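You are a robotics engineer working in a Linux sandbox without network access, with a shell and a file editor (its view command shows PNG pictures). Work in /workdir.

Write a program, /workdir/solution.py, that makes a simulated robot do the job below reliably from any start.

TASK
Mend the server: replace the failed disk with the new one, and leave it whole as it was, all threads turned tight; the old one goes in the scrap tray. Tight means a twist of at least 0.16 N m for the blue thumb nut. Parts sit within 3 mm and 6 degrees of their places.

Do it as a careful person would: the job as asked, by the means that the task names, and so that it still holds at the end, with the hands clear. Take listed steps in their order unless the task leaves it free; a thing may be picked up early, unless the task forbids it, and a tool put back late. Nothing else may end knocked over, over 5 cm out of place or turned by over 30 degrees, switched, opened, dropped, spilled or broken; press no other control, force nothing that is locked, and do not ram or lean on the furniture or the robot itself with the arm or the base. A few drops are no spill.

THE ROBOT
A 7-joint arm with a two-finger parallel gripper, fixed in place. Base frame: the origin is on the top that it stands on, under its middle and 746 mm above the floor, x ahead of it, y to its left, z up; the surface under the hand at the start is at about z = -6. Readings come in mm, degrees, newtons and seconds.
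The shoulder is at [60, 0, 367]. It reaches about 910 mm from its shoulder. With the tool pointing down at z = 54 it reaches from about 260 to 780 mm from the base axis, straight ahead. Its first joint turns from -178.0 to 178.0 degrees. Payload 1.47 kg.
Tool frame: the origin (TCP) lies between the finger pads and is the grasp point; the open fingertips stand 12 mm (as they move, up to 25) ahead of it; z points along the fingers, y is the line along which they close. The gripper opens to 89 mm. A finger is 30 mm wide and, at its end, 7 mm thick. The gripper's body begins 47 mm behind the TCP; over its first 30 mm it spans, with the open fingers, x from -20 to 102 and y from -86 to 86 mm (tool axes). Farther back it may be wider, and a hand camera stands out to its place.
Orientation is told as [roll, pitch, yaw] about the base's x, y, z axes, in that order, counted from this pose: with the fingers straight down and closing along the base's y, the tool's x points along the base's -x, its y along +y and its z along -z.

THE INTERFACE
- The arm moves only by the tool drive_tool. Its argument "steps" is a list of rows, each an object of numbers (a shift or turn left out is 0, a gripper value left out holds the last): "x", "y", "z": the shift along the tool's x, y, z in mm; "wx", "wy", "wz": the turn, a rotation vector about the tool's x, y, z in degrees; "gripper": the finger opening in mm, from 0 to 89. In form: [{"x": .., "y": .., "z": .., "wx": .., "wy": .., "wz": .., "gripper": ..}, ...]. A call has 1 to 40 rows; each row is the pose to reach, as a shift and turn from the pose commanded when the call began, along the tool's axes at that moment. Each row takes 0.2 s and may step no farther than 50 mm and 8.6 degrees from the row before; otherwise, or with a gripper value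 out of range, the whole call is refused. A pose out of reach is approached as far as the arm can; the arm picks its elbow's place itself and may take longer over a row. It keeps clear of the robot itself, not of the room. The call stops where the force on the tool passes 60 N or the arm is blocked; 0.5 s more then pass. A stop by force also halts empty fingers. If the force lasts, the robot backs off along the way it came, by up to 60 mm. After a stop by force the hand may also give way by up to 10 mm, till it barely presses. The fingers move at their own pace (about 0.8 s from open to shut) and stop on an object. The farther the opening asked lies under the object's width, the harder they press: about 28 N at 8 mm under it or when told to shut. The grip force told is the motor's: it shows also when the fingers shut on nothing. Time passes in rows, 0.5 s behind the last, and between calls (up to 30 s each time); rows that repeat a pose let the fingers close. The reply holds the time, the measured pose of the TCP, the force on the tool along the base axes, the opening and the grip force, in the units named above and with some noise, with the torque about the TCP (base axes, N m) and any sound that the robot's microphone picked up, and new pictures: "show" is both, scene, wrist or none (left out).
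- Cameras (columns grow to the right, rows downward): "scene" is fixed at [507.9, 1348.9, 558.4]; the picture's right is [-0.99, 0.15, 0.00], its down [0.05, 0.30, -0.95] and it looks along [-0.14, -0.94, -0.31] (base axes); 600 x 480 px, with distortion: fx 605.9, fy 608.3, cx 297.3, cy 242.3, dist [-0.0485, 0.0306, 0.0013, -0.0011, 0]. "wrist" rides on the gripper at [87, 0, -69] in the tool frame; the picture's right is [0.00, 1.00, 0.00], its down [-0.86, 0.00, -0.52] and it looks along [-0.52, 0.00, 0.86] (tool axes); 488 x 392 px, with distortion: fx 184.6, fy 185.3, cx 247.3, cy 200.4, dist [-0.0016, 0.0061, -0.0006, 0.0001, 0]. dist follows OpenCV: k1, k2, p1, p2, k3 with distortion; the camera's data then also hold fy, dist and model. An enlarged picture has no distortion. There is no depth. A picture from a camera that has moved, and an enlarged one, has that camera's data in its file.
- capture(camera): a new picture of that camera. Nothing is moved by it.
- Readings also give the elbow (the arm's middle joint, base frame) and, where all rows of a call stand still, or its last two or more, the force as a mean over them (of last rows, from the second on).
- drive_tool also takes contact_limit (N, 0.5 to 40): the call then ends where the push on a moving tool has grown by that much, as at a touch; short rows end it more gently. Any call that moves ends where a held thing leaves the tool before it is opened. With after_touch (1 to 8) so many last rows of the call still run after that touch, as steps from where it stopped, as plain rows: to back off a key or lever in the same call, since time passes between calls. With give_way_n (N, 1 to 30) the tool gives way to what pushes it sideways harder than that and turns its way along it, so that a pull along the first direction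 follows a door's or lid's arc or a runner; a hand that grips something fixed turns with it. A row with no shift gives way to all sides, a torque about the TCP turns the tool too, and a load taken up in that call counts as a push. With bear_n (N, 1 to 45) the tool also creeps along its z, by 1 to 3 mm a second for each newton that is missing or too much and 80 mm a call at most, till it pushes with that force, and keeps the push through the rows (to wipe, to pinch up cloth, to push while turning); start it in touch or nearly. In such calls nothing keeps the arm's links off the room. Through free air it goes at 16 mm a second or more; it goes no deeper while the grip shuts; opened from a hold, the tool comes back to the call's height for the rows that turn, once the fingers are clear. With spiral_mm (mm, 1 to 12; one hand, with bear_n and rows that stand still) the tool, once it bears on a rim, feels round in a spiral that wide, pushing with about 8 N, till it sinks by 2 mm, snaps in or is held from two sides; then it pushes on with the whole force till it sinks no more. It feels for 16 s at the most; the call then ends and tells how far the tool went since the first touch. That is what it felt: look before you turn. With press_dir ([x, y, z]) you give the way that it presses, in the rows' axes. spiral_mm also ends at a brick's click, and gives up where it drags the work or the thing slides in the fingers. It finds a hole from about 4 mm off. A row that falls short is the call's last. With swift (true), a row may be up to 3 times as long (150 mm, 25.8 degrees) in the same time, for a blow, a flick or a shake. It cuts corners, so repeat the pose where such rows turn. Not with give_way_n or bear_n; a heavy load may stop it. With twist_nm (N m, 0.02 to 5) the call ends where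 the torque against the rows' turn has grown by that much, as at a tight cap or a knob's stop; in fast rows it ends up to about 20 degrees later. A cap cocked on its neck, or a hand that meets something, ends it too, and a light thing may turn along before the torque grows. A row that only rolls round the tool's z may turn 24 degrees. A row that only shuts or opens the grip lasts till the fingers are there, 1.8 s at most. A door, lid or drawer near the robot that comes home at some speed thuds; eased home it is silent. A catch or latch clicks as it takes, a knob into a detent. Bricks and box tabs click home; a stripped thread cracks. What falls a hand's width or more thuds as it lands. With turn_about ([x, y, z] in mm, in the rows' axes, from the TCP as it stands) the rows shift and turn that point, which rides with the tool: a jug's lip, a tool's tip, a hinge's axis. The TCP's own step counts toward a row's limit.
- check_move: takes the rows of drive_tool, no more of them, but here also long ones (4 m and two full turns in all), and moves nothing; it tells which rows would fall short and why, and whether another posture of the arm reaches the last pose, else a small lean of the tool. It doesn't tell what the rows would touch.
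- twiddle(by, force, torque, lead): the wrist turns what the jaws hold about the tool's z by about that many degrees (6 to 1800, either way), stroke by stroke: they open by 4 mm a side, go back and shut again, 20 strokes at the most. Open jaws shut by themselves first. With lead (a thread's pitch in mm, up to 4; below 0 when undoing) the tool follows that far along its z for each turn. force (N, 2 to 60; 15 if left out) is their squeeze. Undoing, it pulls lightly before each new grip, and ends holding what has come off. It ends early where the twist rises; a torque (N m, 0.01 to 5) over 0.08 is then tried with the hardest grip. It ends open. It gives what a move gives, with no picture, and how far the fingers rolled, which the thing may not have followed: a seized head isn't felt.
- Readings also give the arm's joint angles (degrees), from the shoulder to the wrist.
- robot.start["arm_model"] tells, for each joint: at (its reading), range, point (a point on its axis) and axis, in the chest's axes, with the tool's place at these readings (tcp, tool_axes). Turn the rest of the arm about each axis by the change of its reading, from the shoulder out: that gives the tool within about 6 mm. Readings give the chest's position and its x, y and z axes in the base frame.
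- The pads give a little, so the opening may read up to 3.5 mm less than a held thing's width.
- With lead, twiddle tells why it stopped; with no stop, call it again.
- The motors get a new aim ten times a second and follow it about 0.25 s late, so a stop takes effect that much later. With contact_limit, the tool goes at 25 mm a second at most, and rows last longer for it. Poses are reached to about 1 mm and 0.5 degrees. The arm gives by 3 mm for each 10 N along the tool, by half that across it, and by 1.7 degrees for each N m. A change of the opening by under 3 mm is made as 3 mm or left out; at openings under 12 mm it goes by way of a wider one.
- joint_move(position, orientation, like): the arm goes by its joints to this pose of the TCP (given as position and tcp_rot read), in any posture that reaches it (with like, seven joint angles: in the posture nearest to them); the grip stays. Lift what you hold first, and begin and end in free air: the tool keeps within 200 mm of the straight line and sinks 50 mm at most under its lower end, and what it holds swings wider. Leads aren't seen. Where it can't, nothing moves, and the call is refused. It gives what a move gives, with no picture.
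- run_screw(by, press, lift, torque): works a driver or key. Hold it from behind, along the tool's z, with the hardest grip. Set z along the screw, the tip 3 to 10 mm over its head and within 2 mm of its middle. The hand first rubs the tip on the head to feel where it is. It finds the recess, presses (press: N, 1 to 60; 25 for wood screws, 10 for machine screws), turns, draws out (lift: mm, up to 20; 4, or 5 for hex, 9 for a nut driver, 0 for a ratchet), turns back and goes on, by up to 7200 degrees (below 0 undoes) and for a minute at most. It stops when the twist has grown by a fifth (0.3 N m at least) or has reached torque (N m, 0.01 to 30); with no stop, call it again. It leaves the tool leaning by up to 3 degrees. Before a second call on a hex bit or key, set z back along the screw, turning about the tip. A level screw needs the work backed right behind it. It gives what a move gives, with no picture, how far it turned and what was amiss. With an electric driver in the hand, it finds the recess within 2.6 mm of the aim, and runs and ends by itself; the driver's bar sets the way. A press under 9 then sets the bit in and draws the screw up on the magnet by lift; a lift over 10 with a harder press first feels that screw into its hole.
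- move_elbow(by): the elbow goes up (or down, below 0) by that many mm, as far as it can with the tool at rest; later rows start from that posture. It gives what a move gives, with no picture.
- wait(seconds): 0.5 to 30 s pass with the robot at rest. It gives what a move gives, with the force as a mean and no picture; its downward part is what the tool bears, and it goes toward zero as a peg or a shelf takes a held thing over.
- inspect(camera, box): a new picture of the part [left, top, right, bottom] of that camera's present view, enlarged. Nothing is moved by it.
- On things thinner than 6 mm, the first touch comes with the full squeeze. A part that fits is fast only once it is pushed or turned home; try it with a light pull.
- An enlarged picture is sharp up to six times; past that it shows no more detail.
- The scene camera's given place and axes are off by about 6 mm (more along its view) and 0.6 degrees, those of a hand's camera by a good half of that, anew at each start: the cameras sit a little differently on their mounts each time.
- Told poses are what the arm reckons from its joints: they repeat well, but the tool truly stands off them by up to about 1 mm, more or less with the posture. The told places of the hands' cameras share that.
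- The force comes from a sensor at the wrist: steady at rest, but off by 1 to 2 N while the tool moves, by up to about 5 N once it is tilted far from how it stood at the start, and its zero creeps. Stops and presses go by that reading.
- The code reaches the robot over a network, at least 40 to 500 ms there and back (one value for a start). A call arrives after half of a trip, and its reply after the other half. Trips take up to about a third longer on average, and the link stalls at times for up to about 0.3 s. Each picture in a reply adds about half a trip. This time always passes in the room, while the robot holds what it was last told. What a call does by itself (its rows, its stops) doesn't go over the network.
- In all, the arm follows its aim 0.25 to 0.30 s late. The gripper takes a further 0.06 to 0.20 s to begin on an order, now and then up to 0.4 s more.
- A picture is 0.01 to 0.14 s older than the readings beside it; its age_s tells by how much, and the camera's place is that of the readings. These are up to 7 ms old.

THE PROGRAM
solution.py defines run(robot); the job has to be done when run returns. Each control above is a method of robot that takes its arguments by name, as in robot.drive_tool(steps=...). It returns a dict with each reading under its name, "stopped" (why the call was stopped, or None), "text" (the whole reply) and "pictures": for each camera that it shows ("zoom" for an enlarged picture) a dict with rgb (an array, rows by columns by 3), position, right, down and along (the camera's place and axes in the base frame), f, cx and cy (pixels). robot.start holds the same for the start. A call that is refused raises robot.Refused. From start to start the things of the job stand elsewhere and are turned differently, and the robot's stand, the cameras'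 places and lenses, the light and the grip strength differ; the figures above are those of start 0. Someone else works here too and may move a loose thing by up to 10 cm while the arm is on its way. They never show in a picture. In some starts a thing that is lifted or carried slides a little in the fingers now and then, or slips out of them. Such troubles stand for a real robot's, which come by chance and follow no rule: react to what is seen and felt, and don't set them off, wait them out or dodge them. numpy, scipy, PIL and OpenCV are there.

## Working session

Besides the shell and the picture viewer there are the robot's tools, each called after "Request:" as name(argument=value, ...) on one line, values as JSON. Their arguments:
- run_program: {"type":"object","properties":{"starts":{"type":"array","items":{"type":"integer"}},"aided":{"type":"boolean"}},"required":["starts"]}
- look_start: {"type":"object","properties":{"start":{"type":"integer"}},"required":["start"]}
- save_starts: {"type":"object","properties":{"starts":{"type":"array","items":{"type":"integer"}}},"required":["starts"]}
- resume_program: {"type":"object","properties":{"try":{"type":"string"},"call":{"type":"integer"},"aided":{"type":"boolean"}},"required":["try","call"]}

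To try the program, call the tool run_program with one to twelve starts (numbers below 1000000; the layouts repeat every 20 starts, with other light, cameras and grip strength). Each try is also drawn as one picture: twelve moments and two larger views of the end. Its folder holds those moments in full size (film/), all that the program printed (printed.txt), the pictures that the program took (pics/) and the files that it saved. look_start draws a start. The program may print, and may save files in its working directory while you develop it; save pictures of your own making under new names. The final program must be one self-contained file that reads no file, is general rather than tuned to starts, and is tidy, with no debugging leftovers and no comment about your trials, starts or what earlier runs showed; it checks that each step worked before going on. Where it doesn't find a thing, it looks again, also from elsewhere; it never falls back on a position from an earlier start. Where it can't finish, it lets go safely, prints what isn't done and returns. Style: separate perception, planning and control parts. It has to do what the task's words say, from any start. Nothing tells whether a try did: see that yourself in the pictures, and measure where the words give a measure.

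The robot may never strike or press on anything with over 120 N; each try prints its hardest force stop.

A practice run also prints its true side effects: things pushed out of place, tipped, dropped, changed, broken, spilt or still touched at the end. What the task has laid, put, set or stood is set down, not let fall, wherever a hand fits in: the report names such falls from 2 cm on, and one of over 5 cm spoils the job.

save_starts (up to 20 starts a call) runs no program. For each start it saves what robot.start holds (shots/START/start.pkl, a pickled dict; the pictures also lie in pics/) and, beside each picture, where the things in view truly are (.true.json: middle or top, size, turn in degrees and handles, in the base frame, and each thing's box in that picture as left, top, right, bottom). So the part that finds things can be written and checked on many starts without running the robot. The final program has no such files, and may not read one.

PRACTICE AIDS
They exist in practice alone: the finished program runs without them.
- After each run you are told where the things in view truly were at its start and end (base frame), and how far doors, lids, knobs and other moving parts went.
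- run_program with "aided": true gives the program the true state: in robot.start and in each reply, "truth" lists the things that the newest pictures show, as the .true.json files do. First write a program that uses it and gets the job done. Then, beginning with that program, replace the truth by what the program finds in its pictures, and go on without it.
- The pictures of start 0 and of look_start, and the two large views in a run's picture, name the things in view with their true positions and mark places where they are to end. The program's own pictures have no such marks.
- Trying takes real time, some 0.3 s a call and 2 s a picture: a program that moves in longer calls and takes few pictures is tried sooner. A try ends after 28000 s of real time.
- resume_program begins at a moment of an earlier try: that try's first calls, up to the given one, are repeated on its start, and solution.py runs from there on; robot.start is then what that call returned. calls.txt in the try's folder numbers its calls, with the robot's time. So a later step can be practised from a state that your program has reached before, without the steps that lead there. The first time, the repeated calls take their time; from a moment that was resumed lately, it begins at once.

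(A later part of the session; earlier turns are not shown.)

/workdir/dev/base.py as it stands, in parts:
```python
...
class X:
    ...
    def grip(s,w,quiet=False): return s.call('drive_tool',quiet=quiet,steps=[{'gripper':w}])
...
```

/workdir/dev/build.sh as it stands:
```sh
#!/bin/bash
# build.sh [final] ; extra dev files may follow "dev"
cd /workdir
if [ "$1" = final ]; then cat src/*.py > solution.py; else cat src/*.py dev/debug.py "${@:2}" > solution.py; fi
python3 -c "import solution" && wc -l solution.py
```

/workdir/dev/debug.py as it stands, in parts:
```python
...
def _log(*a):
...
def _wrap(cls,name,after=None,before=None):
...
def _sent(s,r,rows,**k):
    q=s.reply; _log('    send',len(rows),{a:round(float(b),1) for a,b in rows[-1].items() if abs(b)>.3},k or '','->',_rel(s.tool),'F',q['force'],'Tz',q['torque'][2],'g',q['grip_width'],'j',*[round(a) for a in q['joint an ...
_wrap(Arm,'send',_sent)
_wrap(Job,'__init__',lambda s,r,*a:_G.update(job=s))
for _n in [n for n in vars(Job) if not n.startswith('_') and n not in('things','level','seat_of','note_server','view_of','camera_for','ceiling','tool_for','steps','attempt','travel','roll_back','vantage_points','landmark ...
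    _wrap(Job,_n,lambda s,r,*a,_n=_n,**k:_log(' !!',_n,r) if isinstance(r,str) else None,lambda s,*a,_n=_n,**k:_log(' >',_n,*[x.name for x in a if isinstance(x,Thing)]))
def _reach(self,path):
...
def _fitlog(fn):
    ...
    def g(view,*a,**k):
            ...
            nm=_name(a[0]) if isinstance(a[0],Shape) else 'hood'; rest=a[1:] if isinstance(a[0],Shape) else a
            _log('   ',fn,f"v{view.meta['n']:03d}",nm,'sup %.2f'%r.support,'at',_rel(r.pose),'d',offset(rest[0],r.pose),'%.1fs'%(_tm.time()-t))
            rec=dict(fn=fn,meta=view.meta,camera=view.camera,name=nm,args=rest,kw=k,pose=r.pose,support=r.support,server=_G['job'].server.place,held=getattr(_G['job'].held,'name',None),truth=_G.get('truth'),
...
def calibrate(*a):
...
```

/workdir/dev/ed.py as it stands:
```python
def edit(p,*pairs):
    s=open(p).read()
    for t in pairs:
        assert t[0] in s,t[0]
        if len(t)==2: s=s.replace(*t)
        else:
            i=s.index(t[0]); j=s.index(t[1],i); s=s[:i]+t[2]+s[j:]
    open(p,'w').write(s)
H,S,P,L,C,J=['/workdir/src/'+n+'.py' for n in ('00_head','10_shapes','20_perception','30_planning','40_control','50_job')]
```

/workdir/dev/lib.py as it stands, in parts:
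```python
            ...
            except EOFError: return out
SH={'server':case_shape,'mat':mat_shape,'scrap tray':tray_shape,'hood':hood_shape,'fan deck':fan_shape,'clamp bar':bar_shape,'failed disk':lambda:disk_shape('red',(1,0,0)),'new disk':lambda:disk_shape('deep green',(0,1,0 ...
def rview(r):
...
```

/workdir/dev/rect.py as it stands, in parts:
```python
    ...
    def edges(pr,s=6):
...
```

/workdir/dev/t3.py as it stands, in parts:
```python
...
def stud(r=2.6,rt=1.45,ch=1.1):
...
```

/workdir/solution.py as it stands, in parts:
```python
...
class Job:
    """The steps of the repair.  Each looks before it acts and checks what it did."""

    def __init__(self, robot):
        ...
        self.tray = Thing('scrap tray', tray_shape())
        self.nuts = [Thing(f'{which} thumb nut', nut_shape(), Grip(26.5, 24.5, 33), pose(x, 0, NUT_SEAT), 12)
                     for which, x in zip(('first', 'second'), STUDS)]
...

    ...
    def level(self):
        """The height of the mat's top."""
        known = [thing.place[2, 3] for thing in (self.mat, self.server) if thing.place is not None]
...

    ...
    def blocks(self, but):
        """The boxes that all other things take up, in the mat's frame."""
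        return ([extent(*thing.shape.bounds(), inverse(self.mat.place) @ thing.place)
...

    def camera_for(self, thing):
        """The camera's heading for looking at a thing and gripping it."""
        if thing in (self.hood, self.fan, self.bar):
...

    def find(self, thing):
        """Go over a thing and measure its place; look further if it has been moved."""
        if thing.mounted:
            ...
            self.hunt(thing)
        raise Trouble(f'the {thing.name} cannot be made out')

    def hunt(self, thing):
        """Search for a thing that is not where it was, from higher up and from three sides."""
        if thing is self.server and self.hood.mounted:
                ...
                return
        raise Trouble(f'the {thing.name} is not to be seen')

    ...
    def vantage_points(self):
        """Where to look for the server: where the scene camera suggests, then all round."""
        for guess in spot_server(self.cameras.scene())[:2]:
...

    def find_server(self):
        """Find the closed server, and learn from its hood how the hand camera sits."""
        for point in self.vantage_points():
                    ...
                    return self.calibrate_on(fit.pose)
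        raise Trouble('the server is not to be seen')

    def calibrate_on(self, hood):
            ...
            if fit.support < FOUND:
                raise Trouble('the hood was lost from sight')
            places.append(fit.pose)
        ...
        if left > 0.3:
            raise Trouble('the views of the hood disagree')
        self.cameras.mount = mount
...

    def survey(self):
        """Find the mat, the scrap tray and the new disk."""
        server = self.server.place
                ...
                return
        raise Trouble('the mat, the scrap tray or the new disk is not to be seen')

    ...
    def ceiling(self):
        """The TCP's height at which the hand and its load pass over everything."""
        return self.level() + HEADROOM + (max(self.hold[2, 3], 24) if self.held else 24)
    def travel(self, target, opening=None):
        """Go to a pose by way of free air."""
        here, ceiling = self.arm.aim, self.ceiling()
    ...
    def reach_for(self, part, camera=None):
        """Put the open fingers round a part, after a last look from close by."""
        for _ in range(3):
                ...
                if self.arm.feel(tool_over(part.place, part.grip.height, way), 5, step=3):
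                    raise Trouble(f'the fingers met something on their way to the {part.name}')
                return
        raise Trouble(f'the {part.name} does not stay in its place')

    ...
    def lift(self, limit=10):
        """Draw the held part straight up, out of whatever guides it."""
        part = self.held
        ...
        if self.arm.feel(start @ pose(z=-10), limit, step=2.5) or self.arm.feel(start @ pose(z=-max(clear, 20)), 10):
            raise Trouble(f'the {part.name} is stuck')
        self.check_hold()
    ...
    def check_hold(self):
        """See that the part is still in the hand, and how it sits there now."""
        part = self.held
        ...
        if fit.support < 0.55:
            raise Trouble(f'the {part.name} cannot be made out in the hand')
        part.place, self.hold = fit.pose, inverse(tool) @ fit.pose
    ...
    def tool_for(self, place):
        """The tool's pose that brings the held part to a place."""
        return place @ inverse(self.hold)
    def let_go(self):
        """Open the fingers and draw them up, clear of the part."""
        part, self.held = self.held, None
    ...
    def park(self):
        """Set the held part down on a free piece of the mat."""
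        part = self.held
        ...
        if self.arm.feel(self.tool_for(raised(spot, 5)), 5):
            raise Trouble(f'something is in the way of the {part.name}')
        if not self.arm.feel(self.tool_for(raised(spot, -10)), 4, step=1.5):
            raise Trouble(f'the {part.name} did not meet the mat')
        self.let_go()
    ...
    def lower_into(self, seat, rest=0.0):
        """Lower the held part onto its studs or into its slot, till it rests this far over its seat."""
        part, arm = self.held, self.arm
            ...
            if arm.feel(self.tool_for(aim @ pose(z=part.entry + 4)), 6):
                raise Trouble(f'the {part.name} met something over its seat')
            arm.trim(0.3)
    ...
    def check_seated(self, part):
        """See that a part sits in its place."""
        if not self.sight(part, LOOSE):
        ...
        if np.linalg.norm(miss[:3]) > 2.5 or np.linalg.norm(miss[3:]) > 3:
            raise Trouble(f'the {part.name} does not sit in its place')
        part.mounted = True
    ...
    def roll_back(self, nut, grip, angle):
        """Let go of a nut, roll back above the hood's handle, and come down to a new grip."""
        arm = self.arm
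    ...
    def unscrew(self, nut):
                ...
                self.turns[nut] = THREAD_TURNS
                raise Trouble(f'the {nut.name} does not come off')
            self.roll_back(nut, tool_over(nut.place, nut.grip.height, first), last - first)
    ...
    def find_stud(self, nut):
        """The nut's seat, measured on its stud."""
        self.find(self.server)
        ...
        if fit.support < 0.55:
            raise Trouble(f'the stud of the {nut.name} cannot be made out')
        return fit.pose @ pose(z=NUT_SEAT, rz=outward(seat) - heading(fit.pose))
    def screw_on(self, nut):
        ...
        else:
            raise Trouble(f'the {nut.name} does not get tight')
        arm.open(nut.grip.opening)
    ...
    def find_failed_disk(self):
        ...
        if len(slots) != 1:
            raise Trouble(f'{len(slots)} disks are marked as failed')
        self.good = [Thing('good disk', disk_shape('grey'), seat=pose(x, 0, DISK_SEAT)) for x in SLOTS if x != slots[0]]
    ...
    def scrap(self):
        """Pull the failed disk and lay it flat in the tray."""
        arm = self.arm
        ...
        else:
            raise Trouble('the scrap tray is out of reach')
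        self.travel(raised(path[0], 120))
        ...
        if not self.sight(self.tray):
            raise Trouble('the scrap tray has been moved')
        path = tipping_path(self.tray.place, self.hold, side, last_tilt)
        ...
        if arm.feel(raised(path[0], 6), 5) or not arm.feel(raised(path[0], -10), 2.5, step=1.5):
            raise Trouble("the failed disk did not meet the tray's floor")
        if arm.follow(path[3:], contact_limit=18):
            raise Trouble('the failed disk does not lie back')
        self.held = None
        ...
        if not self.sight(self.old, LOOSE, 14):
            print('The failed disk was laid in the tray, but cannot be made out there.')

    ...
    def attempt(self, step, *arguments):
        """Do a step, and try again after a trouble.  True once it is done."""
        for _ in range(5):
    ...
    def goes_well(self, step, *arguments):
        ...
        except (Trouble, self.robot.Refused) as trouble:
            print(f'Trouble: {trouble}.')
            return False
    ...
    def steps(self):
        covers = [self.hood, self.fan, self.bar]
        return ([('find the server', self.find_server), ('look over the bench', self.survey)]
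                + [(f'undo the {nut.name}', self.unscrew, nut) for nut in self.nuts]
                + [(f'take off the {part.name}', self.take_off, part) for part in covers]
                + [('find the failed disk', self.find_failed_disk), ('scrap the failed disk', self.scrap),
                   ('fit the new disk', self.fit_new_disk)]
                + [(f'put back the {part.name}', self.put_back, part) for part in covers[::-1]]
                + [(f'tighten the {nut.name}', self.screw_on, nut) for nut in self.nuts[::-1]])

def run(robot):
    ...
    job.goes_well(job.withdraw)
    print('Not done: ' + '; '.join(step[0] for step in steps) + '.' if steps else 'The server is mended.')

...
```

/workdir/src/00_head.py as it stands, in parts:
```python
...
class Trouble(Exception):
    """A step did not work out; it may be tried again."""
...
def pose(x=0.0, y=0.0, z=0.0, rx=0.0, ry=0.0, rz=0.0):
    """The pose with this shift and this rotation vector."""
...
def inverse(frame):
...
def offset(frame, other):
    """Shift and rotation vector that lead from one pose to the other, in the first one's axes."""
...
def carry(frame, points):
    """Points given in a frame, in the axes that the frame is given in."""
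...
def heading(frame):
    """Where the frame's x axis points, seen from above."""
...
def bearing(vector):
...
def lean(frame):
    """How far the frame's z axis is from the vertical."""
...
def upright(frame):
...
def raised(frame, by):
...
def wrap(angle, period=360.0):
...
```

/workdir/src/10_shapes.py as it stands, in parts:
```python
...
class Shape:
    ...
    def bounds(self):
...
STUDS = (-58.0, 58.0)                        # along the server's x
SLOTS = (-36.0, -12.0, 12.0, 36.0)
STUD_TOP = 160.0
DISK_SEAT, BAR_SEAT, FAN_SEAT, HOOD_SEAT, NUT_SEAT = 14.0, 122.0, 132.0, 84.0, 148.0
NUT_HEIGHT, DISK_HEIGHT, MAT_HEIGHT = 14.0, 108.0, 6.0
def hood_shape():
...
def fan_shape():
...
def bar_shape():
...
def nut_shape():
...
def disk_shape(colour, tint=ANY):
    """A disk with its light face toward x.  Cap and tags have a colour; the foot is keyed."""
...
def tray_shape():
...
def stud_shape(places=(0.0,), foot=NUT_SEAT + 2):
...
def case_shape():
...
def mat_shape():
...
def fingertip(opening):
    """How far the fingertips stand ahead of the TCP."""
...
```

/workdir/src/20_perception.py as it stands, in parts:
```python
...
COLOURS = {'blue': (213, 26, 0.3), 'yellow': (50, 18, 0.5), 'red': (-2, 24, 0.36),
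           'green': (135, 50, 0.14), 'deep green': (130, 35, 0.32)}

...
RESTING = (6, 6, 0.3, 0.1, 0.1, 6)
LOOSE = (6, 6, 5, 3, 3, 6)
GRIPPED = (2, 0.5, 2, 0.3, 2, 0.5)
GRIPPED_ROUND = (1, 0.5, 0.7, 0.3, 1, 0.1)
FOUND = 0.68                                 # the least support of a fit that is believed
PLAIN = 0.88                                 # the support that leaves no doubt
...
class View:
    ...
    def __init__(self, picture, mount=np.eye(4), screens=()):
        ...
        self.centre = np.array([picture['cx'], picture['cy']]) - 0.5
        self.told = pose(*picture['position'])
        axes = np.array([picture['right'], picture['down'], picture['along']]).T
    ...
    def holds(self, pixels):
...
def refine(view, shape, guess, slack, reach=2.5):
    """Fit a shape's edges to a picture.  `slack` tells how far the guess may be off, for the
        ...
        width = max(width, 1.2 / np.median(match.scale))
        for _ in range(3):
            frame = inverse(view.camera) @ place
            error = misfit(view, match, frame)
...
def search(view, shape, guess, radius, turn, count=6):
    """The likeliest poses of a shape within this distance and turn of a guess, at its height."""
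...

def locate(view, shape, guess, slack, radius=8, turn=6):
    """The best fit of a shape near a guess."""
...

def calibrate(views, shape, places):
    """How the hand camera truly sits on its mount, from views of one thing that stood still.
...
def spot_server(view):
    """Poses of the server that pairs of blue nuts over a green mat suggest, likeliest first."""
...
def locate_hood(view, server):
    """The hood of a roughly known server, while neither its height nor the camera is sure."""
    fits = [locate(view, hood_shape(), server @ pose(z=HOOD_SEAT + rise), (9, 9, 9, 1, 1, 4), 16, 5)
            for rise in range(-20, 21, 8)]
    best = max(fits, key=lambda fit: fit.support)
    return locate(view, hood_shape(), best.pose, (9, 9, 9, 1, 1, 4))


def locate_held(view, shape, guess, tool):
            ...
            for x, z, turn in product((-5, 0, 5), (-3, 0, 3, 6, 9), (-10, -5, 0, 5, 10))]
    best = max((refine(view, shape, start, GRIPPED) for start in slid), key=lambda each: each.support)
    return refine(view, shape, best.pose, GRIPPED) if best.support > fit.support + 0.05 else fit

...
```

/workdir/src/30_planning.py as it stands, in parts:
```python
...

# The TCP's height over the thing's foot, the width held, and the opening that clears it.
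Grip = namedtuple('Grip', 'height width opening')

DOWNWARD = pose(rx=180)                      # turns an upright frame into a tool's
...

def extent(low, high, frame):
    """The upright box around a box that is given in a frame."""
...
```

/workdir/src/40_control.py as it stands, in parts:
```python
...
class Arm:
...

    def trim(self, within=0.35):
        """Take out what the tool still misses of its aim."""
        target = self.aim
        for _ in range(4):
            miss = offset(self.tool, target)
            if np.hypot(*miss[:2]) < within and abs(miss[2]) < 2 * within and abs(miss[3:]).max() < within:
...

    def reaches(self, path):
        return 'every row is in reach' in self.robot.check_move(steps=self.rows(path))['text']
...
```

```bash
cd /workdir && cp -r src /tmp/src_ctx4 && python3 - <<'E'
exec(open('dev/ed.py').read())
edit(P,
("GRIPPED = (2,","ON_STUD = (0.3, 0.3, 3, 0.3, 0.3, 0.1)\nGRIPPED = (2,"),
("def locate(view","def calibrate(views",'''def best_of(fits):
    return max(fits, key=lambda fit: fit.support)


def locate(view, shape, guess, slack, radius=8, turn=6):
    """The best fit of a shape near a guess."""
    starts = [guess] + (search(view, shape, guess, radius, turn) if radius else [])
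    fit = best_of(refine(view, shape, start, slack) for start in starts)
    return best_of([fit] + [refine(view, shape, fit.pose @ alias, slack) for alias in shape.aliases])


def locate_among(view, shape, guesses, slack, radius, turn):
    """The best fit near any of the guesses; one that lies askew to them has to be clearly better."""
    fit = best_of(locate(view, shape, guess, slack, radius, turn) for guess in guesses)
    if fit.support >= PLAIN:
        return fit
    askew = locate(view, shape, fit.pose, LOOSE)
    return askew if askew.support > fit.support + 0.1 else fit


'''),
("""    fits = [locate(view, hood_shape(), server @ pose(z=HOOD_SEAT + rise), (9, 9, 9, 1, 1, 4), 16, 5)
            for rise in range(-20, 21, 8)]
    best = max(fits, key=lambda fit: fit.support)
    return locate(view, hood_shape(), best.pose, (9, 9, 9, 1, 1, 4))
""","""    shape, slack = hood_shape(), (9, 9, 9, 1, 1, 4)
    fit = best_of(locate(view, shape, server @ pose(z=HOOD_SEAT + rise), slack, 16, 5) for rise in range(-20, 21, 8))
    return locate(view, shape, fit.pose, slack)
"""),
("    best = max((refine(view, shape, start, GRIPPED) for start in slid), key=lambda each: each.support)\n","    best = best_of(refine(view, shape, start, GRIPPED) for start in slid)\n"),
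)
edit(L,
("""# The TCP's height over the thing's foot, the width held, and the opening that clears it.
Grip = namedtuple('Grip', 'height width opening')
""","""# The TCP's height over the thing's foot, the width held, the opening that clears it, and the
# hardest pull (N) that it may take to get it out of its seat.
Grip = namedtuple('Grip', 'height width opening pull')
"""),
("def extent(low",'''def lying_disk(middle):
    """The four ways in which a disk can lie flat along a frame's x axis, around its origin."""
    return [middle @ pose(rz=way) @ pose(-DISK_HEIGHT / 2, 0, 4, ry=90) @ pose(rz=face)
            for way, face in product((0, 180), repeat=2)]


def extent(low'''))
edit(C,
("""    def reaches(self""",'''    def wiggle(self, radius, force):
        """Bear down and circle a little, which helps a part over a lip."""
        shares = np.linspace(0, 1, 21)[1:]
        circle = radius * np.sin(np.pi * shares) * np.exp(6j * np.pi * shares)
        rows = [{'x': point.real, 'y': point.imag, 'wz': 0.5 * np.sin(10 * np.pi * share)}
                for point, share in zip(circle, shares)]
        self.note(self.robot.drive_tool(steps=rows, bear_n=force))
        self.aim = self.tool

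    def twisted(self):
        """Whether the elbow has drifted far to one side."""
        joints = self.reply['joint angles']
        return abs(joints[2]) > 30 or abs(joints[4]) > 25

    def untwist(self):
        """Bring the elbow back over the line from the shoulder to the hand."""
        away = bearing(self.tool[:2, 3])
        like = [away, 0, 0, 110, 0, 70, wrap(away - heading(self.tool))]
        self.note(self.robot.joint_move(position=self.reply['position'], orientation=self.reply['tcp_rot'],
                                        like=[float(angle) for angle in like]))
        self.aim = self.tool

    def reaches(self'''))
E
cat > src/50_job.py <<'E'
PITCH, THREAD_TURNS = 1.0, 6.0
SNUG, TIGHT = 0.18, 0.26                     # N m: where a nut has met the hood, and tight with a margin
HEADROOM = 188                               # over the mat, above everything that stands on it


class Job:
    """The steps of the repair.  Each looks before it acts and checks what it did."""

    def __init__(self, robot):
        self.robot = robot
        self.arm = Arm(robot)
        self.cameras = Cameras(robot, self.arm)
        self.server = Thing('server', case_shape())
        self.mat = Thing('mat', mat_shape())
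        self.tray = Thing('scrap tray', tray_shape())
        self.nuts = [Thing(f'{which} thumb nut', nut_shape(), Grip(26.5, 24.5, 33, 6), pose(x, 0, NUT_SEAT), 12)
                     for which, x in zip(('first', 'second'), STUDS)]
        self.hood = Thing('hood', hood_shape(), Grip(90, 14, 32, 10), pose(z=HOOD_SEAT), 14)
        self.fan = Thing('fan deck', fan_shape(), Grip(25, 48, 60, 10), pose(z=FAN_SEAT), 28)
        self.bar = Thing('clamp bar', bar_shape(), Grip(25.8, 24, 36, 10), pose(z=BAR_SEAT), 38)
        self.old = Thing('failed disk', disk_shape('red', (1, 0, 0)), Grip(107, 70, 80, 40), entry=70)
        self.new = Thing('new disk', disk_shape('deep green', (0, 1, 0)), Grip(107, 70, 80, 40), entry=70)
        self.covers, self.disks = [self.hood, self.fan, self.bar], [self.old, self.new]
        self.good, self.clutter = [], []
        self.held, self.hold = None, None    # the part in the hand, and its pose in the tool's frame
        self.in_work, self.origin = None, None       # the part last taken, and where from

    # ---- What is where ----

    def parts(self):
        return self.covers + self.disks + self.nuts + self.good

    def things(self):
        return [thing for thing in [self.server, self.tray] + self.parts() if thing.place is not None]

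    def level(self):
        """The height of the mat's top."""
        known = [thing.place[2, 3] for thing in (self.mat, self.server) if thing.place is not None]
        return known[0] if known else 0.0

    def ground(self, place):
        """The upright pose under a place, on the mat or on the bench beside it."""
        beside = (abs(offset(self.mat.place, place)[:2]) > self.mat.shape.bounds()[1][:2]).any()
        return pose(*place[:2, 3], self.level() - MAT_HEIGHT * beside, rz=heading(place))

    def seat_of(self, part):
        return self.server.place @ part.seat

    def over_server(self, part):
        return part in self.parts() and (abs(offset(self.server.place, part.place)[:2]) < (85, 55)).all()

    def is_seated(self, part):
        """Whether a part is in its seat, or a nut on its thread."""
        if part.seat is None:
            return False
        miss = inverse(self.seat_of(part)) @ part.place
        rise, turn = (PITCH * THREAD_TURNS, 0) if part in self.nuts else (0, wrap(heading(miss), 180))
        return np.hypot(*miss[:2, 3]) < 2.5 and -2.5 < miss[2, 3] < rise + 2.5 and max(lean(miss), abs(turn)) < 4

    def note(self, thing, place):
        """A thing is here; the server's mounted parts have gone along with it."""
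        thing.place = place
        for part in self.parts() if thing is self.server else ():
            if part.mounted:
                part.place = place @ part.seat

    def view_of(self, shape, places, margin):
        """A picture of the space around a shape's edges, at these places."""
        if self.held:
            self.held.place = self.arm.tool @ self.hold
        points = np.vstack([carry(place, shape.edges[:, :3]) + (x, y, 0)
                            for place, x, y in product(places, (-margin, margin), (-margin, margin))])
        return self.cameras.wrist(points, [(thing.shape, thing.place) for thing in self.things()])

    def sight(self, thing, guesses=None, slack=RESTING, radius=8, turn=6):
        """Look for a thing near its place or near guesses, from where the hand is.  True if found."""
        closed = thing is self.server and self.hood.mounted
        shape, shift = (self.hood.shape, self.hood.seat) if closed else (thing.shape, np.eye(4))
        guesses = [guess @ shift for guess in guesses or [thing.place]]
        view = self.view_of(shape, guesses, max(radius, 8))
        if thing in self.nuts:               # screen off its twin
            view.screens += [(nut.shape, nut.place @ np.diag([1.7, 1.7, 1.7, 1])) for nut in self.nuts]
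        fit = locate_among(view, shape, guesses, slack, radius, turn)
        if fit.support >= FOUND:
            self.note(thing, fit.pose @ inverse(shift))
        return fit.support >= FOUND

    def sight_mounted(self, part):
        """Look for a part in its seat, or for a nut along its stud."""
        seat = self.seat_of(part)
        if part in self.nuts:
            return self.sight(part, [seat @ pose(z=rise) for rise in (0, 2, 4, 6)], ON_STUD, radius=0)
        return self.sight(part, [seat])

    def blocks(self, but):
        """The boxes that all other things take up, in the mat's frame."""
        return ([extent(*thing.shape.bounds(), inverse(self.mat.place) @ thing.place)
                 for thing in self.things() if thing is not but]
                + [(point - (5, 5, 0), point + (5, 5, 100)) for point in self.clutter])

    def camera_for(self, thing):
        """The camera's heading for looking at a thing and gripping it."""
        if thing in self.covers:
            return heading(thing.place)
        if thing.shape.period:
            return outward(thing.place)
        cameras = heading(self.server.place) + np.array([0, 30, -30, 60, -60, 90, -90])
        if thing.mounted:
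            return cameras[0]
        tools = [inverse(self.mat.place) @ tool_over(thing.place, thing.grip.height, camera) for camera in cameras]
        room = [clearance(hand_boxes(tool, thing.grip.opening), self.blocks(thing))[0] for tool in tools]
        return cameras[np.argmax(np.minimum(room, 10))]

    def find(self, thing):
        """Go over a thing and measure its place; look further if it has been moved."""
        if thing.mounted:
            self.find(self.server)
            if thing is self.hood or self.sight_mounted(thing):
                return
        for _ in range(3):
            top = extent(*thing.shape.bounds(), thing.place)[1][2]
            height = max(top + 85, self.ceiling()) - thing.place[2, 3]
            opening = thing.grip.opening if thing.grip and not self.held else None
            self.travel(tool_over(upright(thing.place), height, self.camera_for(thing)), opening)
            if self.sight(thing):
                return
            self.hunt(thing)
        raise Trouble(f'the {thing.name} cannot be made out')

    def resting_places(self, thing):
        """Where a thing may have got to: guesses, their slack, and how far off and turned it may be."""
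        if thing.seat is not None and self.over_server(thing):
            seat = self.seat_of(thing)
            yield [seat], RESTING, 110, 40
            yield [seat @ pose(z=rise, ry=tilt) for rise, tilt in
                   product(np.arange(thing.entry, 0, -7), (-6, 0, 6))], LOOSE, 16, 8
        yield [self.ground(thing.place)], RESTING, 120, 90

    def hunt(self, thing):
        """Search for a thing that is not where it was, from higher up and from three sides."""
        point, camera = self.ground(thing.place)[:3, 3], outward(thing.place)
        for swing, widen in ((0, 1), (60, 1), (-60, 2.5)):
            self.travel(lookout(point, self.ceiling() - self.level() + 100, camera + swing))
            for guesses, slack, radius, turn in self.resting_places(thing):
                if self.sight(thing, guesses, slack, widen * radius, turn):
                    if slack is RESTING and lean(thing.place) < 1 and not self.over_server(thing):
                        self.note(thing, self.ground(thing.place))
                    thing.mounted = self.is_seated(thing)
                    return self.straighten()
        raise Trouble(f'the {thing.name} is not to be seen')

    # ---- Getting to know the bench ----

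    def vantage_points(self):
        """Where to look for the server: where the scene camera suggests, then all round."""
        for guess in spot_server(self.cameras.scene())[:2]:
            yield guess[:3, 3]
        first = bearing(self.robot.start['position'])
        for turn in (0, 25, -25):
            yield carry(pose(rz=first + turn), (450, 0, 0))

    def find_server(self):
        """Find the closed server, and learn from its hood how the hand camera sits."""
        for point in self.vantage_points():
            self.travel(lookout(point, 340, bearing(point)), opening=89)
            for guess in spot_server(self.cameras.wrist())[:2]:
                fit = locate_hood(self.view_of(self.hood.shape, [guess @ self.hood.seat], 25), guess)
                if fit.support >= FOUND:
                    return self.calibrate_on(fit.pose)
        raise Trouble('the server is not to be seen')

    def calibrate_on(self, hood):
        views, places = [], []
        away = bearing(hood[:2, 3])
        for camera, tilt, height in ((away - 95, 20, 185), (away - 5, 0, 160), (away + 85, 0, 160),
                                     (outward(hood), 30, 230)):
            self.travel(tool_over(upright(hood), height, camera) @ pose(ry=tilt))
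            views.append(self.view_of(self.hood.shape, [hood], 18))
            fit = locate_hood(views[-1], upright(hood) @ inverse(self.hood.seat))
            if fit.support < FOUND:
                raise Trouble('the hood was lost from sight')
            places.append(fit.pose)
        mount, hood, left = calibrate(views, self.hood.shape, places)
        if left > 0.3:
            raise Trouble('the views of the hood disagree')
        self.cameras.mount = mount
        top = carry(hood, (0, 0, NUT_SEAT - HOOD_SEAT))
        self.note(self.server, pose(*top, rz=outward(hood)) @ pose(z=-NUT_SEAT))

    def survey(self):
        """Find the mat, the scrap tray and the new disk."""
        server = self.server.place
        for turn in (0, 60, -60):
            self.travel(lookout(carry(server, (-70, 0, 0)), 314, heading(server) + turn), opening=89)
            view = self.view_of(self.mat.shape, [server], 120)
            for thing, radius, turning in ((self.mat, 120, 6), (self.tray, 360, 40), (self.new, 300, 6)):
                if thing.place is None:
                    fit = locate(view, thing.shape, server, RESTING, radius, turning)
                    if fit.support >= 0.5:
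                        thing.place = pose(*fit.pose[:2, 3], server[2, 3], rz=heading(fit.pose))
            if all(thing.place is not None for thing in (self.mat, self.tray, self.new)):
                beside = apron(self.mat.place)
                self.clutter = list(beside[clutter(view, carry(self.mat.place, beside))])
                return
        raise Trouble('the mat, the scrap tray or the new disk is not to be seen')

    # ---- Handling ----

    def ceiling(self):
        """The TCP's height at which the hand and its load pass over everything."""
        return self.level() + HEADROOM + (max(self.hold[2, 3], 24) if self.held else 24)

    def travel(self, target, opening=None):
        """Go to a pose by way of free air."""
        here, ceiling = self.arm.aim, self.ceiling()
        step = offset(here, target)
        if abs(step).max() < 1 and (opening is None or abs(opening - self.arm.opening) < 3):
            return
        stops = [target]
        if np.hypot(*(target - here)[:2, 3]) > 10 or np.linalg.norm(step[3:]) > 10:
            if here[2, 3] < ceiling - 3:
                self.arm.move(raised(here, ceiling - here[2, 3]), step=30)
            if target[2, 3] < ceiling - 3:
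                stops.insert(0, raised(target, ceiling - target[2, 3]))
        self.arm.move(*stops, step=30 if self.held else 45, opening=opening)

    def straighten(self):
        """Give the arm its natural posture again, in free air and with an empty hand."""
        if self.arm.twisted() and not self.held:
            here = self.arm.aim[:2, 3]
            self.travel(tool_over(pose(*here), self.ceiling() + 70, bearing(here)))
            self.arm.untwist()

    def reach_for(self, part, camera=None):
        """Put the open fingers round a part, after a last look from close by."""
        for _ in range(3):
            self.find(part)
            way = self.camera_for(part) if camera is None else camera
            above = part.shape.bounds()[1][2] + fingertip(part.grip.opening)
            self.travel(tool_over(part.place, above + 35, way), part.grip.opening)
            if self.sight(part):
                self.arm.move(tool_over(part.place, above + 8, way))
                self.arm.trim()
                if self.arm.feel(tool_over(part.place, part.grip.height, way), 5, step=3):
                    raise Trouble(f'the fingers met something on their way to the {part.name}')
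                return
        raise Trouble(f'the {part.name} does not stay in its place')

    def grasp(self, part):
        self.arm.shut(part.grip.width)
        if not part.shape.period:
            part.place = part.place @ pose(rz=heading(self.arm.tool) - heading(part.place))
        self.held, self.hold = part, inverse(self.arm.tool) @ part.place
        self.in_work, self.origin = part, part.place

    def lift(self):
        """Draw the held part straight up, out of whatever guides it."""
        part, arm = self.held, self.arm
        part.place = arm.tool @ self.hold
        clear = self.level() + (STUD_TOP + 12 if self.over_server(part) else 40) - part.place[2, 3]
        start, mounted, part.mounted = arm.aim, part.mounted, False
        if arm.feel(start @ pose(z=-10), part.grip.pull, step=2.5) or arm.feel(start @ pose(z=-max(clear, 20)), 10):
            arm.move(start, step=5)
            self.let_go()
            part.mounted = mounted
            raise Trouble(f'the {part.name} is stuck')
        self.check_hold()

    def check_hold(self):
        """See that the part is still in the hand, and how it sits there now."""
        part = self.held
        self.arm.check_width(part.grip.width)
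        view = self.view_of(part.shape, [self.arm.tool @ self.hold], 6)
        tool = self.cameras.tool_of(view)
        fit = locate_held(view, part.shape, tool @ self.hold, tool)
        if fit.support < 0.55:
            raise Trouble(f'the {part.name} cannot be made out in the hand')
        part.place, self.hold = fit.pose, inverse(tool) @ fit.pose

    def pick_up(self, part):
        if self.held is not part:
            self.reach_for(part)
            self.grasp(part)
            self.lift()

    def tool_for(self, place):
        """The tool's pose that brings the held part to a place."""
        return place @ inverse(self.hold)

    def height_over(self, place):
        """How far the held part is over a place."""
        return offset(place, self.arm.tool @ self.hold)[2]

    def let_go(self):
        """Open the fingers and draw them up, clear of the part."""
        part, self.held = self.held, None
        part.place = self.arm.tool @ self.hold
        self.arm.open(part.grip.opening)
        self.arm.feel(self.arm.aim @ pose(z=-25), 8)
        self.arm.move(self.arm.aim @ pose(z=-35))

    def park(self):
        """Set the held part down on a free piece of the mat."""
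        part = self.held
        spot = parking_place(part, heading(self.server.place), self.mat.place, self.blocks(part))
        self.travel(self.tool_for(raised(spot, 45)))
        self.check_hold()
        if self.arm.feel(self.tool_for(raised(spot, 5)), 5):
            self.clutter.append(offset(self.mat.place, spot)[:3])
            raise Trouble(f'something is in the way of the {part.name}')
        if not self.arm.feel(self.tool_for(raised(spot, -10)), 4, step=1.5):
            raise Trouble(f'the {part.name} did not meet the mat')
        self.let_go()
        part.place = self.ground(part.place)
        if not self.sight(part):
            self.find(part)

    def lower_into(self, seat, rest=0.0):
        """Lower the held part onto its studs or into its slot, till it rests this far over its seat."""
        part, arm = self.held, self.arm
        clear = self.level() + STUD_TOP + 15 - seat[2, 3]
        self.travel(self.tool_for(seat @ pose(z=clear)))
        self.check_hold()
        arm.move(self.tool_for(seat @ pose(z=clear - 8)))
        for x, y in ((0, 0), (0, 0), (2, 0), (-2, 0), (0, 2), (0, -2)):
            if arm.feel(self.tool_for(seat @ pose(x, y, part.entry + 4)), 6):
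                raise Trouble(f'the {part.name} met something over its seat')
            arm.trim()
            if self.sink(seat @ pose(x, y), max(part.entry - 5, rest + 2), step=1.2) \
                    and self.sink(seat, rest + 6, step=3) and self.sink(seat, rest + 1.5, step=1.5, beyond=6):
                if self.height_over(seat) < rest - 3:
                    raise Trouble(f'the {part.name} did not meet its seat')
                return
            arm.feel(arm.aim @ pose(z=self.height_over(seat) - part.entry - 8), 8)
            self.check_hold()
        raise Trouble(f'the {part.name} does not go down to its seat')

    def sink(self, seat, height, step, beyond=0.0):
        """Lower the held part to a height over a seat, and wiggle it past what catches it.  True
        if it got there.  It may go on beyond that height until it touches."""
        for _ in range(3):
            if self.height_over(seat) < height or not self.arm.feel(self.tool_for(seat @ pose(z=height - beyond)), 5, step):
                return True
            if self.height_over(seat) >= height:
                self.arm.wiggle(1.5, 4)
        return self.height_over(seat) < height

    def check_seated(self, part):
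        """See that a part sits in its place."""
        if part is not self.hood:
            self.find(self.server)
        seen = self.sight_mounted(part) if part in self.nuts else self.sight(part, slack=LOOSE)
        part.mounted = seen and self.is_seated(part)
        if not part.mounted:
            raise Trouble(f'the {part.name} does not sit in its place')

    def take_off(self, part):
        if self.held or self.over_server(part):
            self.pick_up(part)
            self.park()

    def put_back(self, part):
        if not part.mounted:
            self.find(self.server)
            self.pick_up(part)
            self.lower_into(self.seat_of(part))
            self.let_go()
        self.check_seated(part)

    # ---- The thumb nuts ----

    def roll_back(self, nut, grip, angle):
        """Let go of a nut, roll back above the hood's handle, and come down to a new grip."""
        arm = self.arm
        rise = max(0.0, 38 - offset(self.seat_of(nut), arm.aim)[2])
        rows = [{'gripper': nut.grip.opening}, {'z': -rise}] + arm.roll_rows(angle, 24, depth=-rise)
        x, y, z = offset(arm.aim, grip)[:3].tolist()
        arm.send(rows + [{'x': x, 'y': y, 'z': -rise, 'wz': angle}, {'x': x, 'y': y, 'z': z, 'wz': angle}])
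        arm.aim = grip
        arm.trim(0.7)

    def turns_undone(self, nut):
        return offset(self.seat_of(nut), nut.place)[2] / PITCH

    def undo(self, nut):
        """Take a nut off its stud and set it aside."""
        if nut.mounted:
            self.run_up(nut)
            self.grasp(nut)
            self.lift()
        self.take_off(nut)

    def run_up(self, nut):
        """Turn a nut, stroke by stroke, until it follows a light pull."""
        arm = self.arm
        first, last = stroke_ends(self.seat_of(nut), self.server.place)
        stroke = (last - first) / 360
        self.reach_for(nut, first)
        turns = self.turns_undone(nut)
        seat = nut.place @ pose(z=-PITCH * turns)
        while turns < 2 * THREAD_TURNS:
            arm.send([{'gripper': nut.grip.width - 12}] + arm.roll_rows(first - last, 24, -PITCH * stroke))
            arm.check_width(nut.grip.width)
            turns += stroke
            nut.place = seat @ pose(z=PITCH * min(turns, THREAD_TURNS))
            if turns > THREAD_TURNS + 0.2 and not arm.feel(arm.aim @ pose(z=-4), 3.5, step=0.5):
                nut.place = nut.place @ pose(z=4)
                return
            self.roll_back(nut, tool_over(nut.place, nut.grip.height, first), last - first)
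        raise Trouble(f'the {nut.name} does not come off')

    def find_stud(self, nut):
        """The nut's seat, measured on its stud."""
        self.find(self.server)
        shape, seat = stud_shape(), self.seat_of(nut)
        foot = seat @ pose(z=-NUT_SEAT)
        self.travel(tool_over(seat, 70, outward(seat)) @ pose(-25))
        view = self.view_of(shape, [foot], 12)
        view.screens = []
        fit = locate(view, shape, foot, (2, 2, 0.05, 0.01, 0.01, 0.01), 3)
        if fit.support < 0.55:
            raise Trouble(f'the stud of the {nut.name} cannot be made out')
        return fit.pose @ pose(z=NUT_SEAT, rz=outward(seat) - heading(fit.pose))

    def screw_on(self, nut):
        if not nut.mounted:
            seat = self.find_stud(nut)
            self.pick_up(nut)
            self.lower_into(seat, rest=PITCH * THREAD_TURNS)
            self.let_go()
            self.check_seated(nut)
        tight = self.run_down(nut)
        self.arm.open(nut.grip.opening)
        self.check_seated(nut)
        if self.turns_undone(nut) > 2:
            self.undo(nut)
            raise Trouble(f'the {nut.name} did not go down its thread')
        if not tight:
            raise Trouble(f'the {nut.name} does not get tight')

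    def run_down(self, nut):
        """Turn a nut down, stroke by stroke.  True once it is tight."""
        arm = self.arm
        first, last = stroke_ends(self.seat_of(nut), self.server.place)
        self.reach_for(nut, last)
        turns = self.turns_undone(nut)
        seat = nut.place @ pose(z=-PITCH * turns)
        snug = turns < 1
        while turns > -THREAD_TURNS / 2:
            if not snug:
                arm.shut(nut.grip.width)
                snug = arm.send(arm.roll_rows(last - first, 12, PITCH * (last - first) / 360), twist_nm=SNUG)
            elif self.tighten(nut):
                return True
            else:
                snug = False
            turned = wrap(last - heading(arm.aim) - 120) + 120
            turns -= turned / 360
            self.roll_back(nut, tool_over(seat, nut.grip.height + PITCH * max(turns, 0), last), -turned)
        return False

    def tighten(self, nut):
        """Turn a snug nut on in small steps.  True once enough twist has been measured twice."""
        arm = self.arm
        idle = []
        for _ in range(3):
            arm.note(self.robot.wait(seconds=0.5))
            idle.append(arm.twist())
        arm.shut(nut.grip.width)
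        enough = 0
        for _ in range(12):
            arm.send([{'wz': 3 if enough else 6}])
            enough += arm.twist() - np.mean(idle) >= TIGHT
            if enough == 2:
                return True
        return False

    # ---- The disks ----

    def find_failed_disk(self):
        self.find(self.server)
        slots = failed_slots(self.view_of(self.server.shape, [self.server.place], 5), self.server.place)
        if len(slots) != 1:
            raise Trouble(f'{len(slots)} disks are marked as failed')
        self.good = [Thing('good disk', disk_shape('grey'), seat=pose(x, 0, DISK_SEAT)) for x in SLOTS if x != slots[0]]
        self.old.seat = self.new.seat = pose(slots[0], 0, DISK_SEAT)
        self.old.mounted = True
        self.note(self.server, self.server.place)

    def is_scrapped(self):
        """Look whether the failed disk lies in the tray."""
        self.find(self.tray)
        return not (self.held or self.old.mounted) and self.sight(
            self.old, lying_disk(self.tray.place @ pose(z=3.5, rz=90)), LOOSE, 20, 20)

    def scrap(self):
        """Pull the failed disk and lay it flat in the tray."""
        arm = self.arm
        if self.is_scrapped():
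            return
        self.pick_up(self.old)
        if self.over_server(self.old):       # the new disk has to face the same way
            self.new.seat = self.old.seat @ pose(rz=180 * round(offset(self.server.place, self.old.place)[5] / 180))
        for last_tilt, side in product((8, 20, 30), (-1, 1) if np.hypot(*self.tray.place[:2, 3]) > 500 else (1, -1)):
            path = tipping_path(self.tray.place, self.hold, side, last_tilt)
            if arm.reaches([raised(path[0], 190), path[0], path[len(path) // 2], path[-1]]):
                break
        else:
            raise Trouble('the scrap tray is out of reach')
        self.travel(raised(path[0], 120))
        self.check_hold()
        if not self.sight(self.tray):
            raise Trouble('the scrap tray has been moved')
        path = tipping_path(self.tray.place, self.hold, side, last_tilt)
        arm.move(raised(path[0], 60), step=20)
        if arm.feel(raised(path[0], 6), 5) or not arm.feel(raised(path[0], -10), 2.5, step=1.5):
            raise Trouble("the failed disk did not meet the tray's floor")
        if arm.follow(path[3:], contact_limit=18):
            raise Trouble('the failed disk does not lie back')
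        self.held = self.in_work = None
        arm.open(76)
        arm.feel(raised(arm.aim, 40), 6)
        self.old.place = lying_disk(self.tray.place @ pose(z=3.5, rz=90))[0]
        if not self.is_scrapped():
            print('The failed disk was laid in the tray, but cannot be made out there.')

    def fit_new_disk(self):
        arm = self.arm
        self.find(self.server)
        self.pick_up(self.new)
        arm.sounds.clear()
        self.lower_into(self.seat_of(self.new), rest=1.4)
        idle = arm.push()
        for _ in range(14):
            if arm.sounds or arm.push() - idle > 44:
                break
            arm.send([{'z': 1.5}])
        arm.move(arm.tool)
        self.let_go()
        self.check_seated(self.new)

    # ---- The whole job ----

    def recover(self):
        """After a trouble, get the hand into free air and the part in work to where it is safe."""
        arm, part = self.arm, self.in_work
        arm.note(self.robot.wait(seconds=1))
        if self.held and not arm.holds(part.grip.width):
            self.held, part.place = None, arm.tool @ self.hold
        if self.held:
            self.lift()
        else:
            arm.open(min(arm.opening + 8, 89))
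            arm.feel(arm.aim @ pose(z=-30), 10)
            if part and not part.mounted:
                self.retrieve(part)
        if self.held and part not in self.disks:
            self.park()

    def retrieve(self, part):
        """Find a part that has got away, and take it up if it lies loose on the server."""
        part.place = self.seat_of(part) if self.over_server(part) else self.ground(part.place)
        self.find(part)
        part.mounted = self.is_seated(part)
        if self.over_server(part) and not part.mounted:
            self.pick_up(part)

    def attempt(self, step, *arguments):
        """Do a step, and try again after a trouble.  True once it is done."""
        self.in_work = None
        for _ in range(5):
            if self.goes_well(self.straighten) and self.goes_well(step, *arguments):
                return True
            any(self.goes_well(self.recover) for _ in range(2))
        return False

    def goes_well(self, step, *arguments):
        try:
            step(*arguments)
        except (Trouble, self.robot.Refused) as trouble:
            print(f'Trouble: {trouble}.')
            return False
        return True

    def withdraw(self):
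        """Return what is still in the hand to where it came from, and lift the hand clear."""
        if self.held:
            above = self.tool_for(self.origin)
            self.travel(raised(above, self.ceiling() - above[2, 3]))
            self.arm.feel(raised(above, -10), 4, step=3)
            self.let_go()
        self.arm.move(raised(self.arm.aim, max(self.ceiling() + 80 - self.arm.aim[2, 3], 0)))

    def steps(self):
        return ([('find the server', self.find_server), ('look over the bench', self.survey)]
                + [(f'undo the {nut.name}', self.undo, nut) for nut in self.nuts]
                + [(f'take off the {part.name}', self.take_off, part) for part in self.covers]
                + [('find the failed disk', self.find_failed_disk), ('scrap the failed disk', self.scrap),
                   ('fit the new disk', self.fit_new_disk)]
                + [(f'put back the {part.name}', self.put_back, part) for part in self.covers[::-1]]
                + [(f'tighten the {nut.name}', self.screw_on, nut) for nut in self.nuts[::-1]]
                + [(f'check that the {self.nuts[1].name} is still tight', self.screw_on, self.nuts[1])])


def run(robot):
    job = Job(robot)
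    steps = job.steps()
    while steps and job.attempt(*steps[0][1:]):
        steps.pop(0)
    job.goes_well(job.withdraw)
    print('Not done: ' + '; '.join(step[0] for step in steps) + '.' if steps else 'The server is mended.')
E
python3 - <<'E'
exec(open('/workdir/dev/ed.py').read())
edit('/workdir/dev/debug.py',("'blocks','goes_well')","'blocks','goes_well','note','ground','over_server','is_seated','height_over','turns_undone','resting_places','sight','sink','straighten','sight_mounted')"),
("_wrap(Arm,'send',_sent)","_wrap(Arm,'send',_sent)\n_wrap(Arm,'wiggle',lambda s,r,*a:(_sent(s,r,[{'WIGGLE':1}]),_log('   ',r or '',s.reply['text'].split('chest axes')[-1][60:300].replace('\\n','|'))))\n_wrap(Arm,'untwist',lambda s,r,*a:_sent(s,r,[{'UNTWIST':1}]))"),
("offset(rest[0],r.pose)","offset(rest[0][0] if isinstance(rest[0],list) else rest[0],r.pose)"))
edit(C,("def trim(self, within=0.35):","def trim(self, within=0.5):"),("        for _ in range(4):\n            miss","        for _ in range(3):\n            miss"))
E
dev/build.sh
```

```text
1581 solution.py
```

Request:
run_program(starts=[1,2,7,9], aided=true)

```text
start 1: the program ran to its end; ended at 888 s after 520 calls; force stops 0; side effects: none; picture: runs/020_start1/film.png
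truly, at the start (base frame, mm): silver hood middle [400.0, -339.0, 122.0], turned -77.0 degrees; new disk middle [415.0, -489.0, 52.0], turned -77.0 degrees; blue thumb nut middle [386.0, -282.0, 153.0], turned -77.0 degrees; blue thumb nut middle [413.0, -395.0, 153.0], turned -77.0 degrees; scrap tray top [449.0, -589.0, 2.0], turned -77.0 degrees; server leaflet middle [668.0, -217.0, 124.0], turned -81.0 degrees; server case middle [400.0, -339.0, 78.0], turned -77.0 degrees; small green work tray middle [409.0, -337.0, 9.0], turned -77.0 degrees
truly, at the end (base frame, mm): silver hood middle [401.0, -338.0, 122.0], turned -77.0 degrees; blue thumb nut middle [387.0, -282.0, 153.0], turned 132.0 degrees; blue thumb nut middle [413.0, -395.0, 153.0], turned 59.0 degrees; failed disk middle [446.0, -591.0, 5.0], turned -152.0 degrees; scrap tray top [449.0, -589.0, 2.0], turned -77.0 degrees; server case middle [400.0, -339.0, 78.0], turned -77.0 degrees; small green work tray middle [410.0, -337.0, 9.0], turned -77.0 degrees; server leaflet middle [668.0, -217.0, 124.0], turned -81.0 degrees; scrap tray middle [449.0, -589.0, 13.0], turned -77.0 degrees
The server is mended.
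t 888.4

start 2: the program ran to its end; ended at 920 s after 548 calls; force stops 0; side effects: none; picture: runs/020_start2/film.png
truly, at the start (base frame, mm): silver hood middle [501.0, -157.0, 130.0], turned -179.0 degrees; new disk middle [351.0, -139.0, 59.0], turned -179.0 degrees; blue thumb nut middle [559.0, -157.0, 162.0], turned 2.0 degrees; blue thumb nut middle [443.0, -158.0, 162.0], turned -99.0 degrees; scrap tray top [246.0, -150.0, 9.0], turned -179.0 degrees; server leaflet middle [565.0, -434.0, 132.0], turned -176.0 degrees; server case middle [501.0, -157.0, 85.0], turned -179.0 degrees; scrap tray middle [246.0, -150.0, 20.0], turned -179.0 degrees; small green work tray middle [501.0, -167.0, 16.0], turned -179.0 degrees
truly, at the end (base frame, mm): silver hood middle [501.0, -158.0, 129.0], turned 180.0 degrees; blue thumb nut middle [559.0, -158.0, 161.0], turned -110.0 degrees; blue thumb nut middle [443.0, -157.0, 161.0], turned 21.0 degrees; failed disk middle [246.0, -159.0, 13.0], turned -110.0 degrees; scrap tray top [246.0, -150.0, 9.0], turned -179.0 degrees; server case middle [501.0, -157.0, 85.0], turned 180.0 degrees; small green work tray middle [501.0, -167.0, 16.0], turned -179.0 degrees; server leaflet middle [565.0, -434.0, 132.0], turned -176.0 degrees; scrap tray middle [246.0, -150.0, 20.0], turned -179.0 degrees
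Trouble: stopped in row 6: the held thing left the tool.
The server is mended.
t 919.7

start 7: the program ran to its end; ended at 1043 s after 527 calls; force stops 0; side effects: none; picture: runs/020_start7/film.png
truly, at the start (base frame, mm): silver hood middle [304.0, -399.0, 126.0], turned -82.0 degrees; new disk middle [306.0, -551.0, 56.0], turned -82.0 degrees; blue thumb nut middle [296.0, -342.0, 158.0], turned -39.0 degrees; blue thumb nut middle [312.0, -457.0, 159.0], turned -106.0 degrees; scrap tray top [331.0, -653.0, 6.0], turned -82.0 degrees; server case middle [304.0, -399.0, 82.0], turned -82.0 degrees
truly, at the end (base frame, mm): silver hood middle [303.0, -399.0, 126.0], turned -82.0 degrees; blue thumb nut middle [295.0, -342.0, 157.0], turned 103.0 degrees; blue thumb nut middle [311.0, -457.0, 157.0], turned -81.0 degrees; failed disk middle [324.0, -655.0, 9.0], turned -162.0 degrees; scrap tray top [331.0, -653.0, 6.0], turned -82.0 degrees; server case middle [303.0, -399.0, 82.0], turned -82.0 degrees; small green work tray middle [314.0, -398.0, 13.0], turned -82.0 degrees; scrap tray middle [331.0, -653.0, 17.0], turned -82.0 degrees; server leaflet middle [628.0, -433.0, 128.0], turned -79.0 degrees
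The server is mended.
t 1042.7

start 9: the program ran to its end; ended at 1025 s after 553 calls; force stops 0; side effects: none; picture: runs/020_start9/film.png
truly, at the start (base frame, mm): silver hood middle [395.0, -269.0, 130.0], turned 180.0 degrees; new disk middle [246.0, -247.0, 59.0], turned 180.0 degrees; blue thumb nut middle [453.0, -269.0, 161.0], turned 180.0 degrees; blue thumb nut middle [337.0, -268.0, 161.0], turned -90.0 degrees
truly, at the end (base frame, mm): silver hood middle [395.0, -269.0, 130.0], turned 179.0 degrees; blue thumb nut middle [453.0, -269.0, 161.0], turned -103.0 degrees; blue thumb nut middle [337.0, -267.0, 161.0], turned 80.0 degrees; failed disk middle [140.0, -265.0, 13.0], turned -99.0 degrees; scrap tray top [140.0, -256.0, 9.0], turned 179.0 degrees; server case middle [395.0, -268.0, 85.0], turned 179.0 degrees; small green work tray middle [395.0, -279.0, 16.0], turned 180.0 degrees; server leaflet middle [372.0, -577.0, 132.0], turned 179.0 degrees; scrap tray middle [140.0, -256.0, 20.0], turned 179.0 degrees
Trouble: the clamp bar does not sit in its place.
The server is mended.
t 1025.1
```

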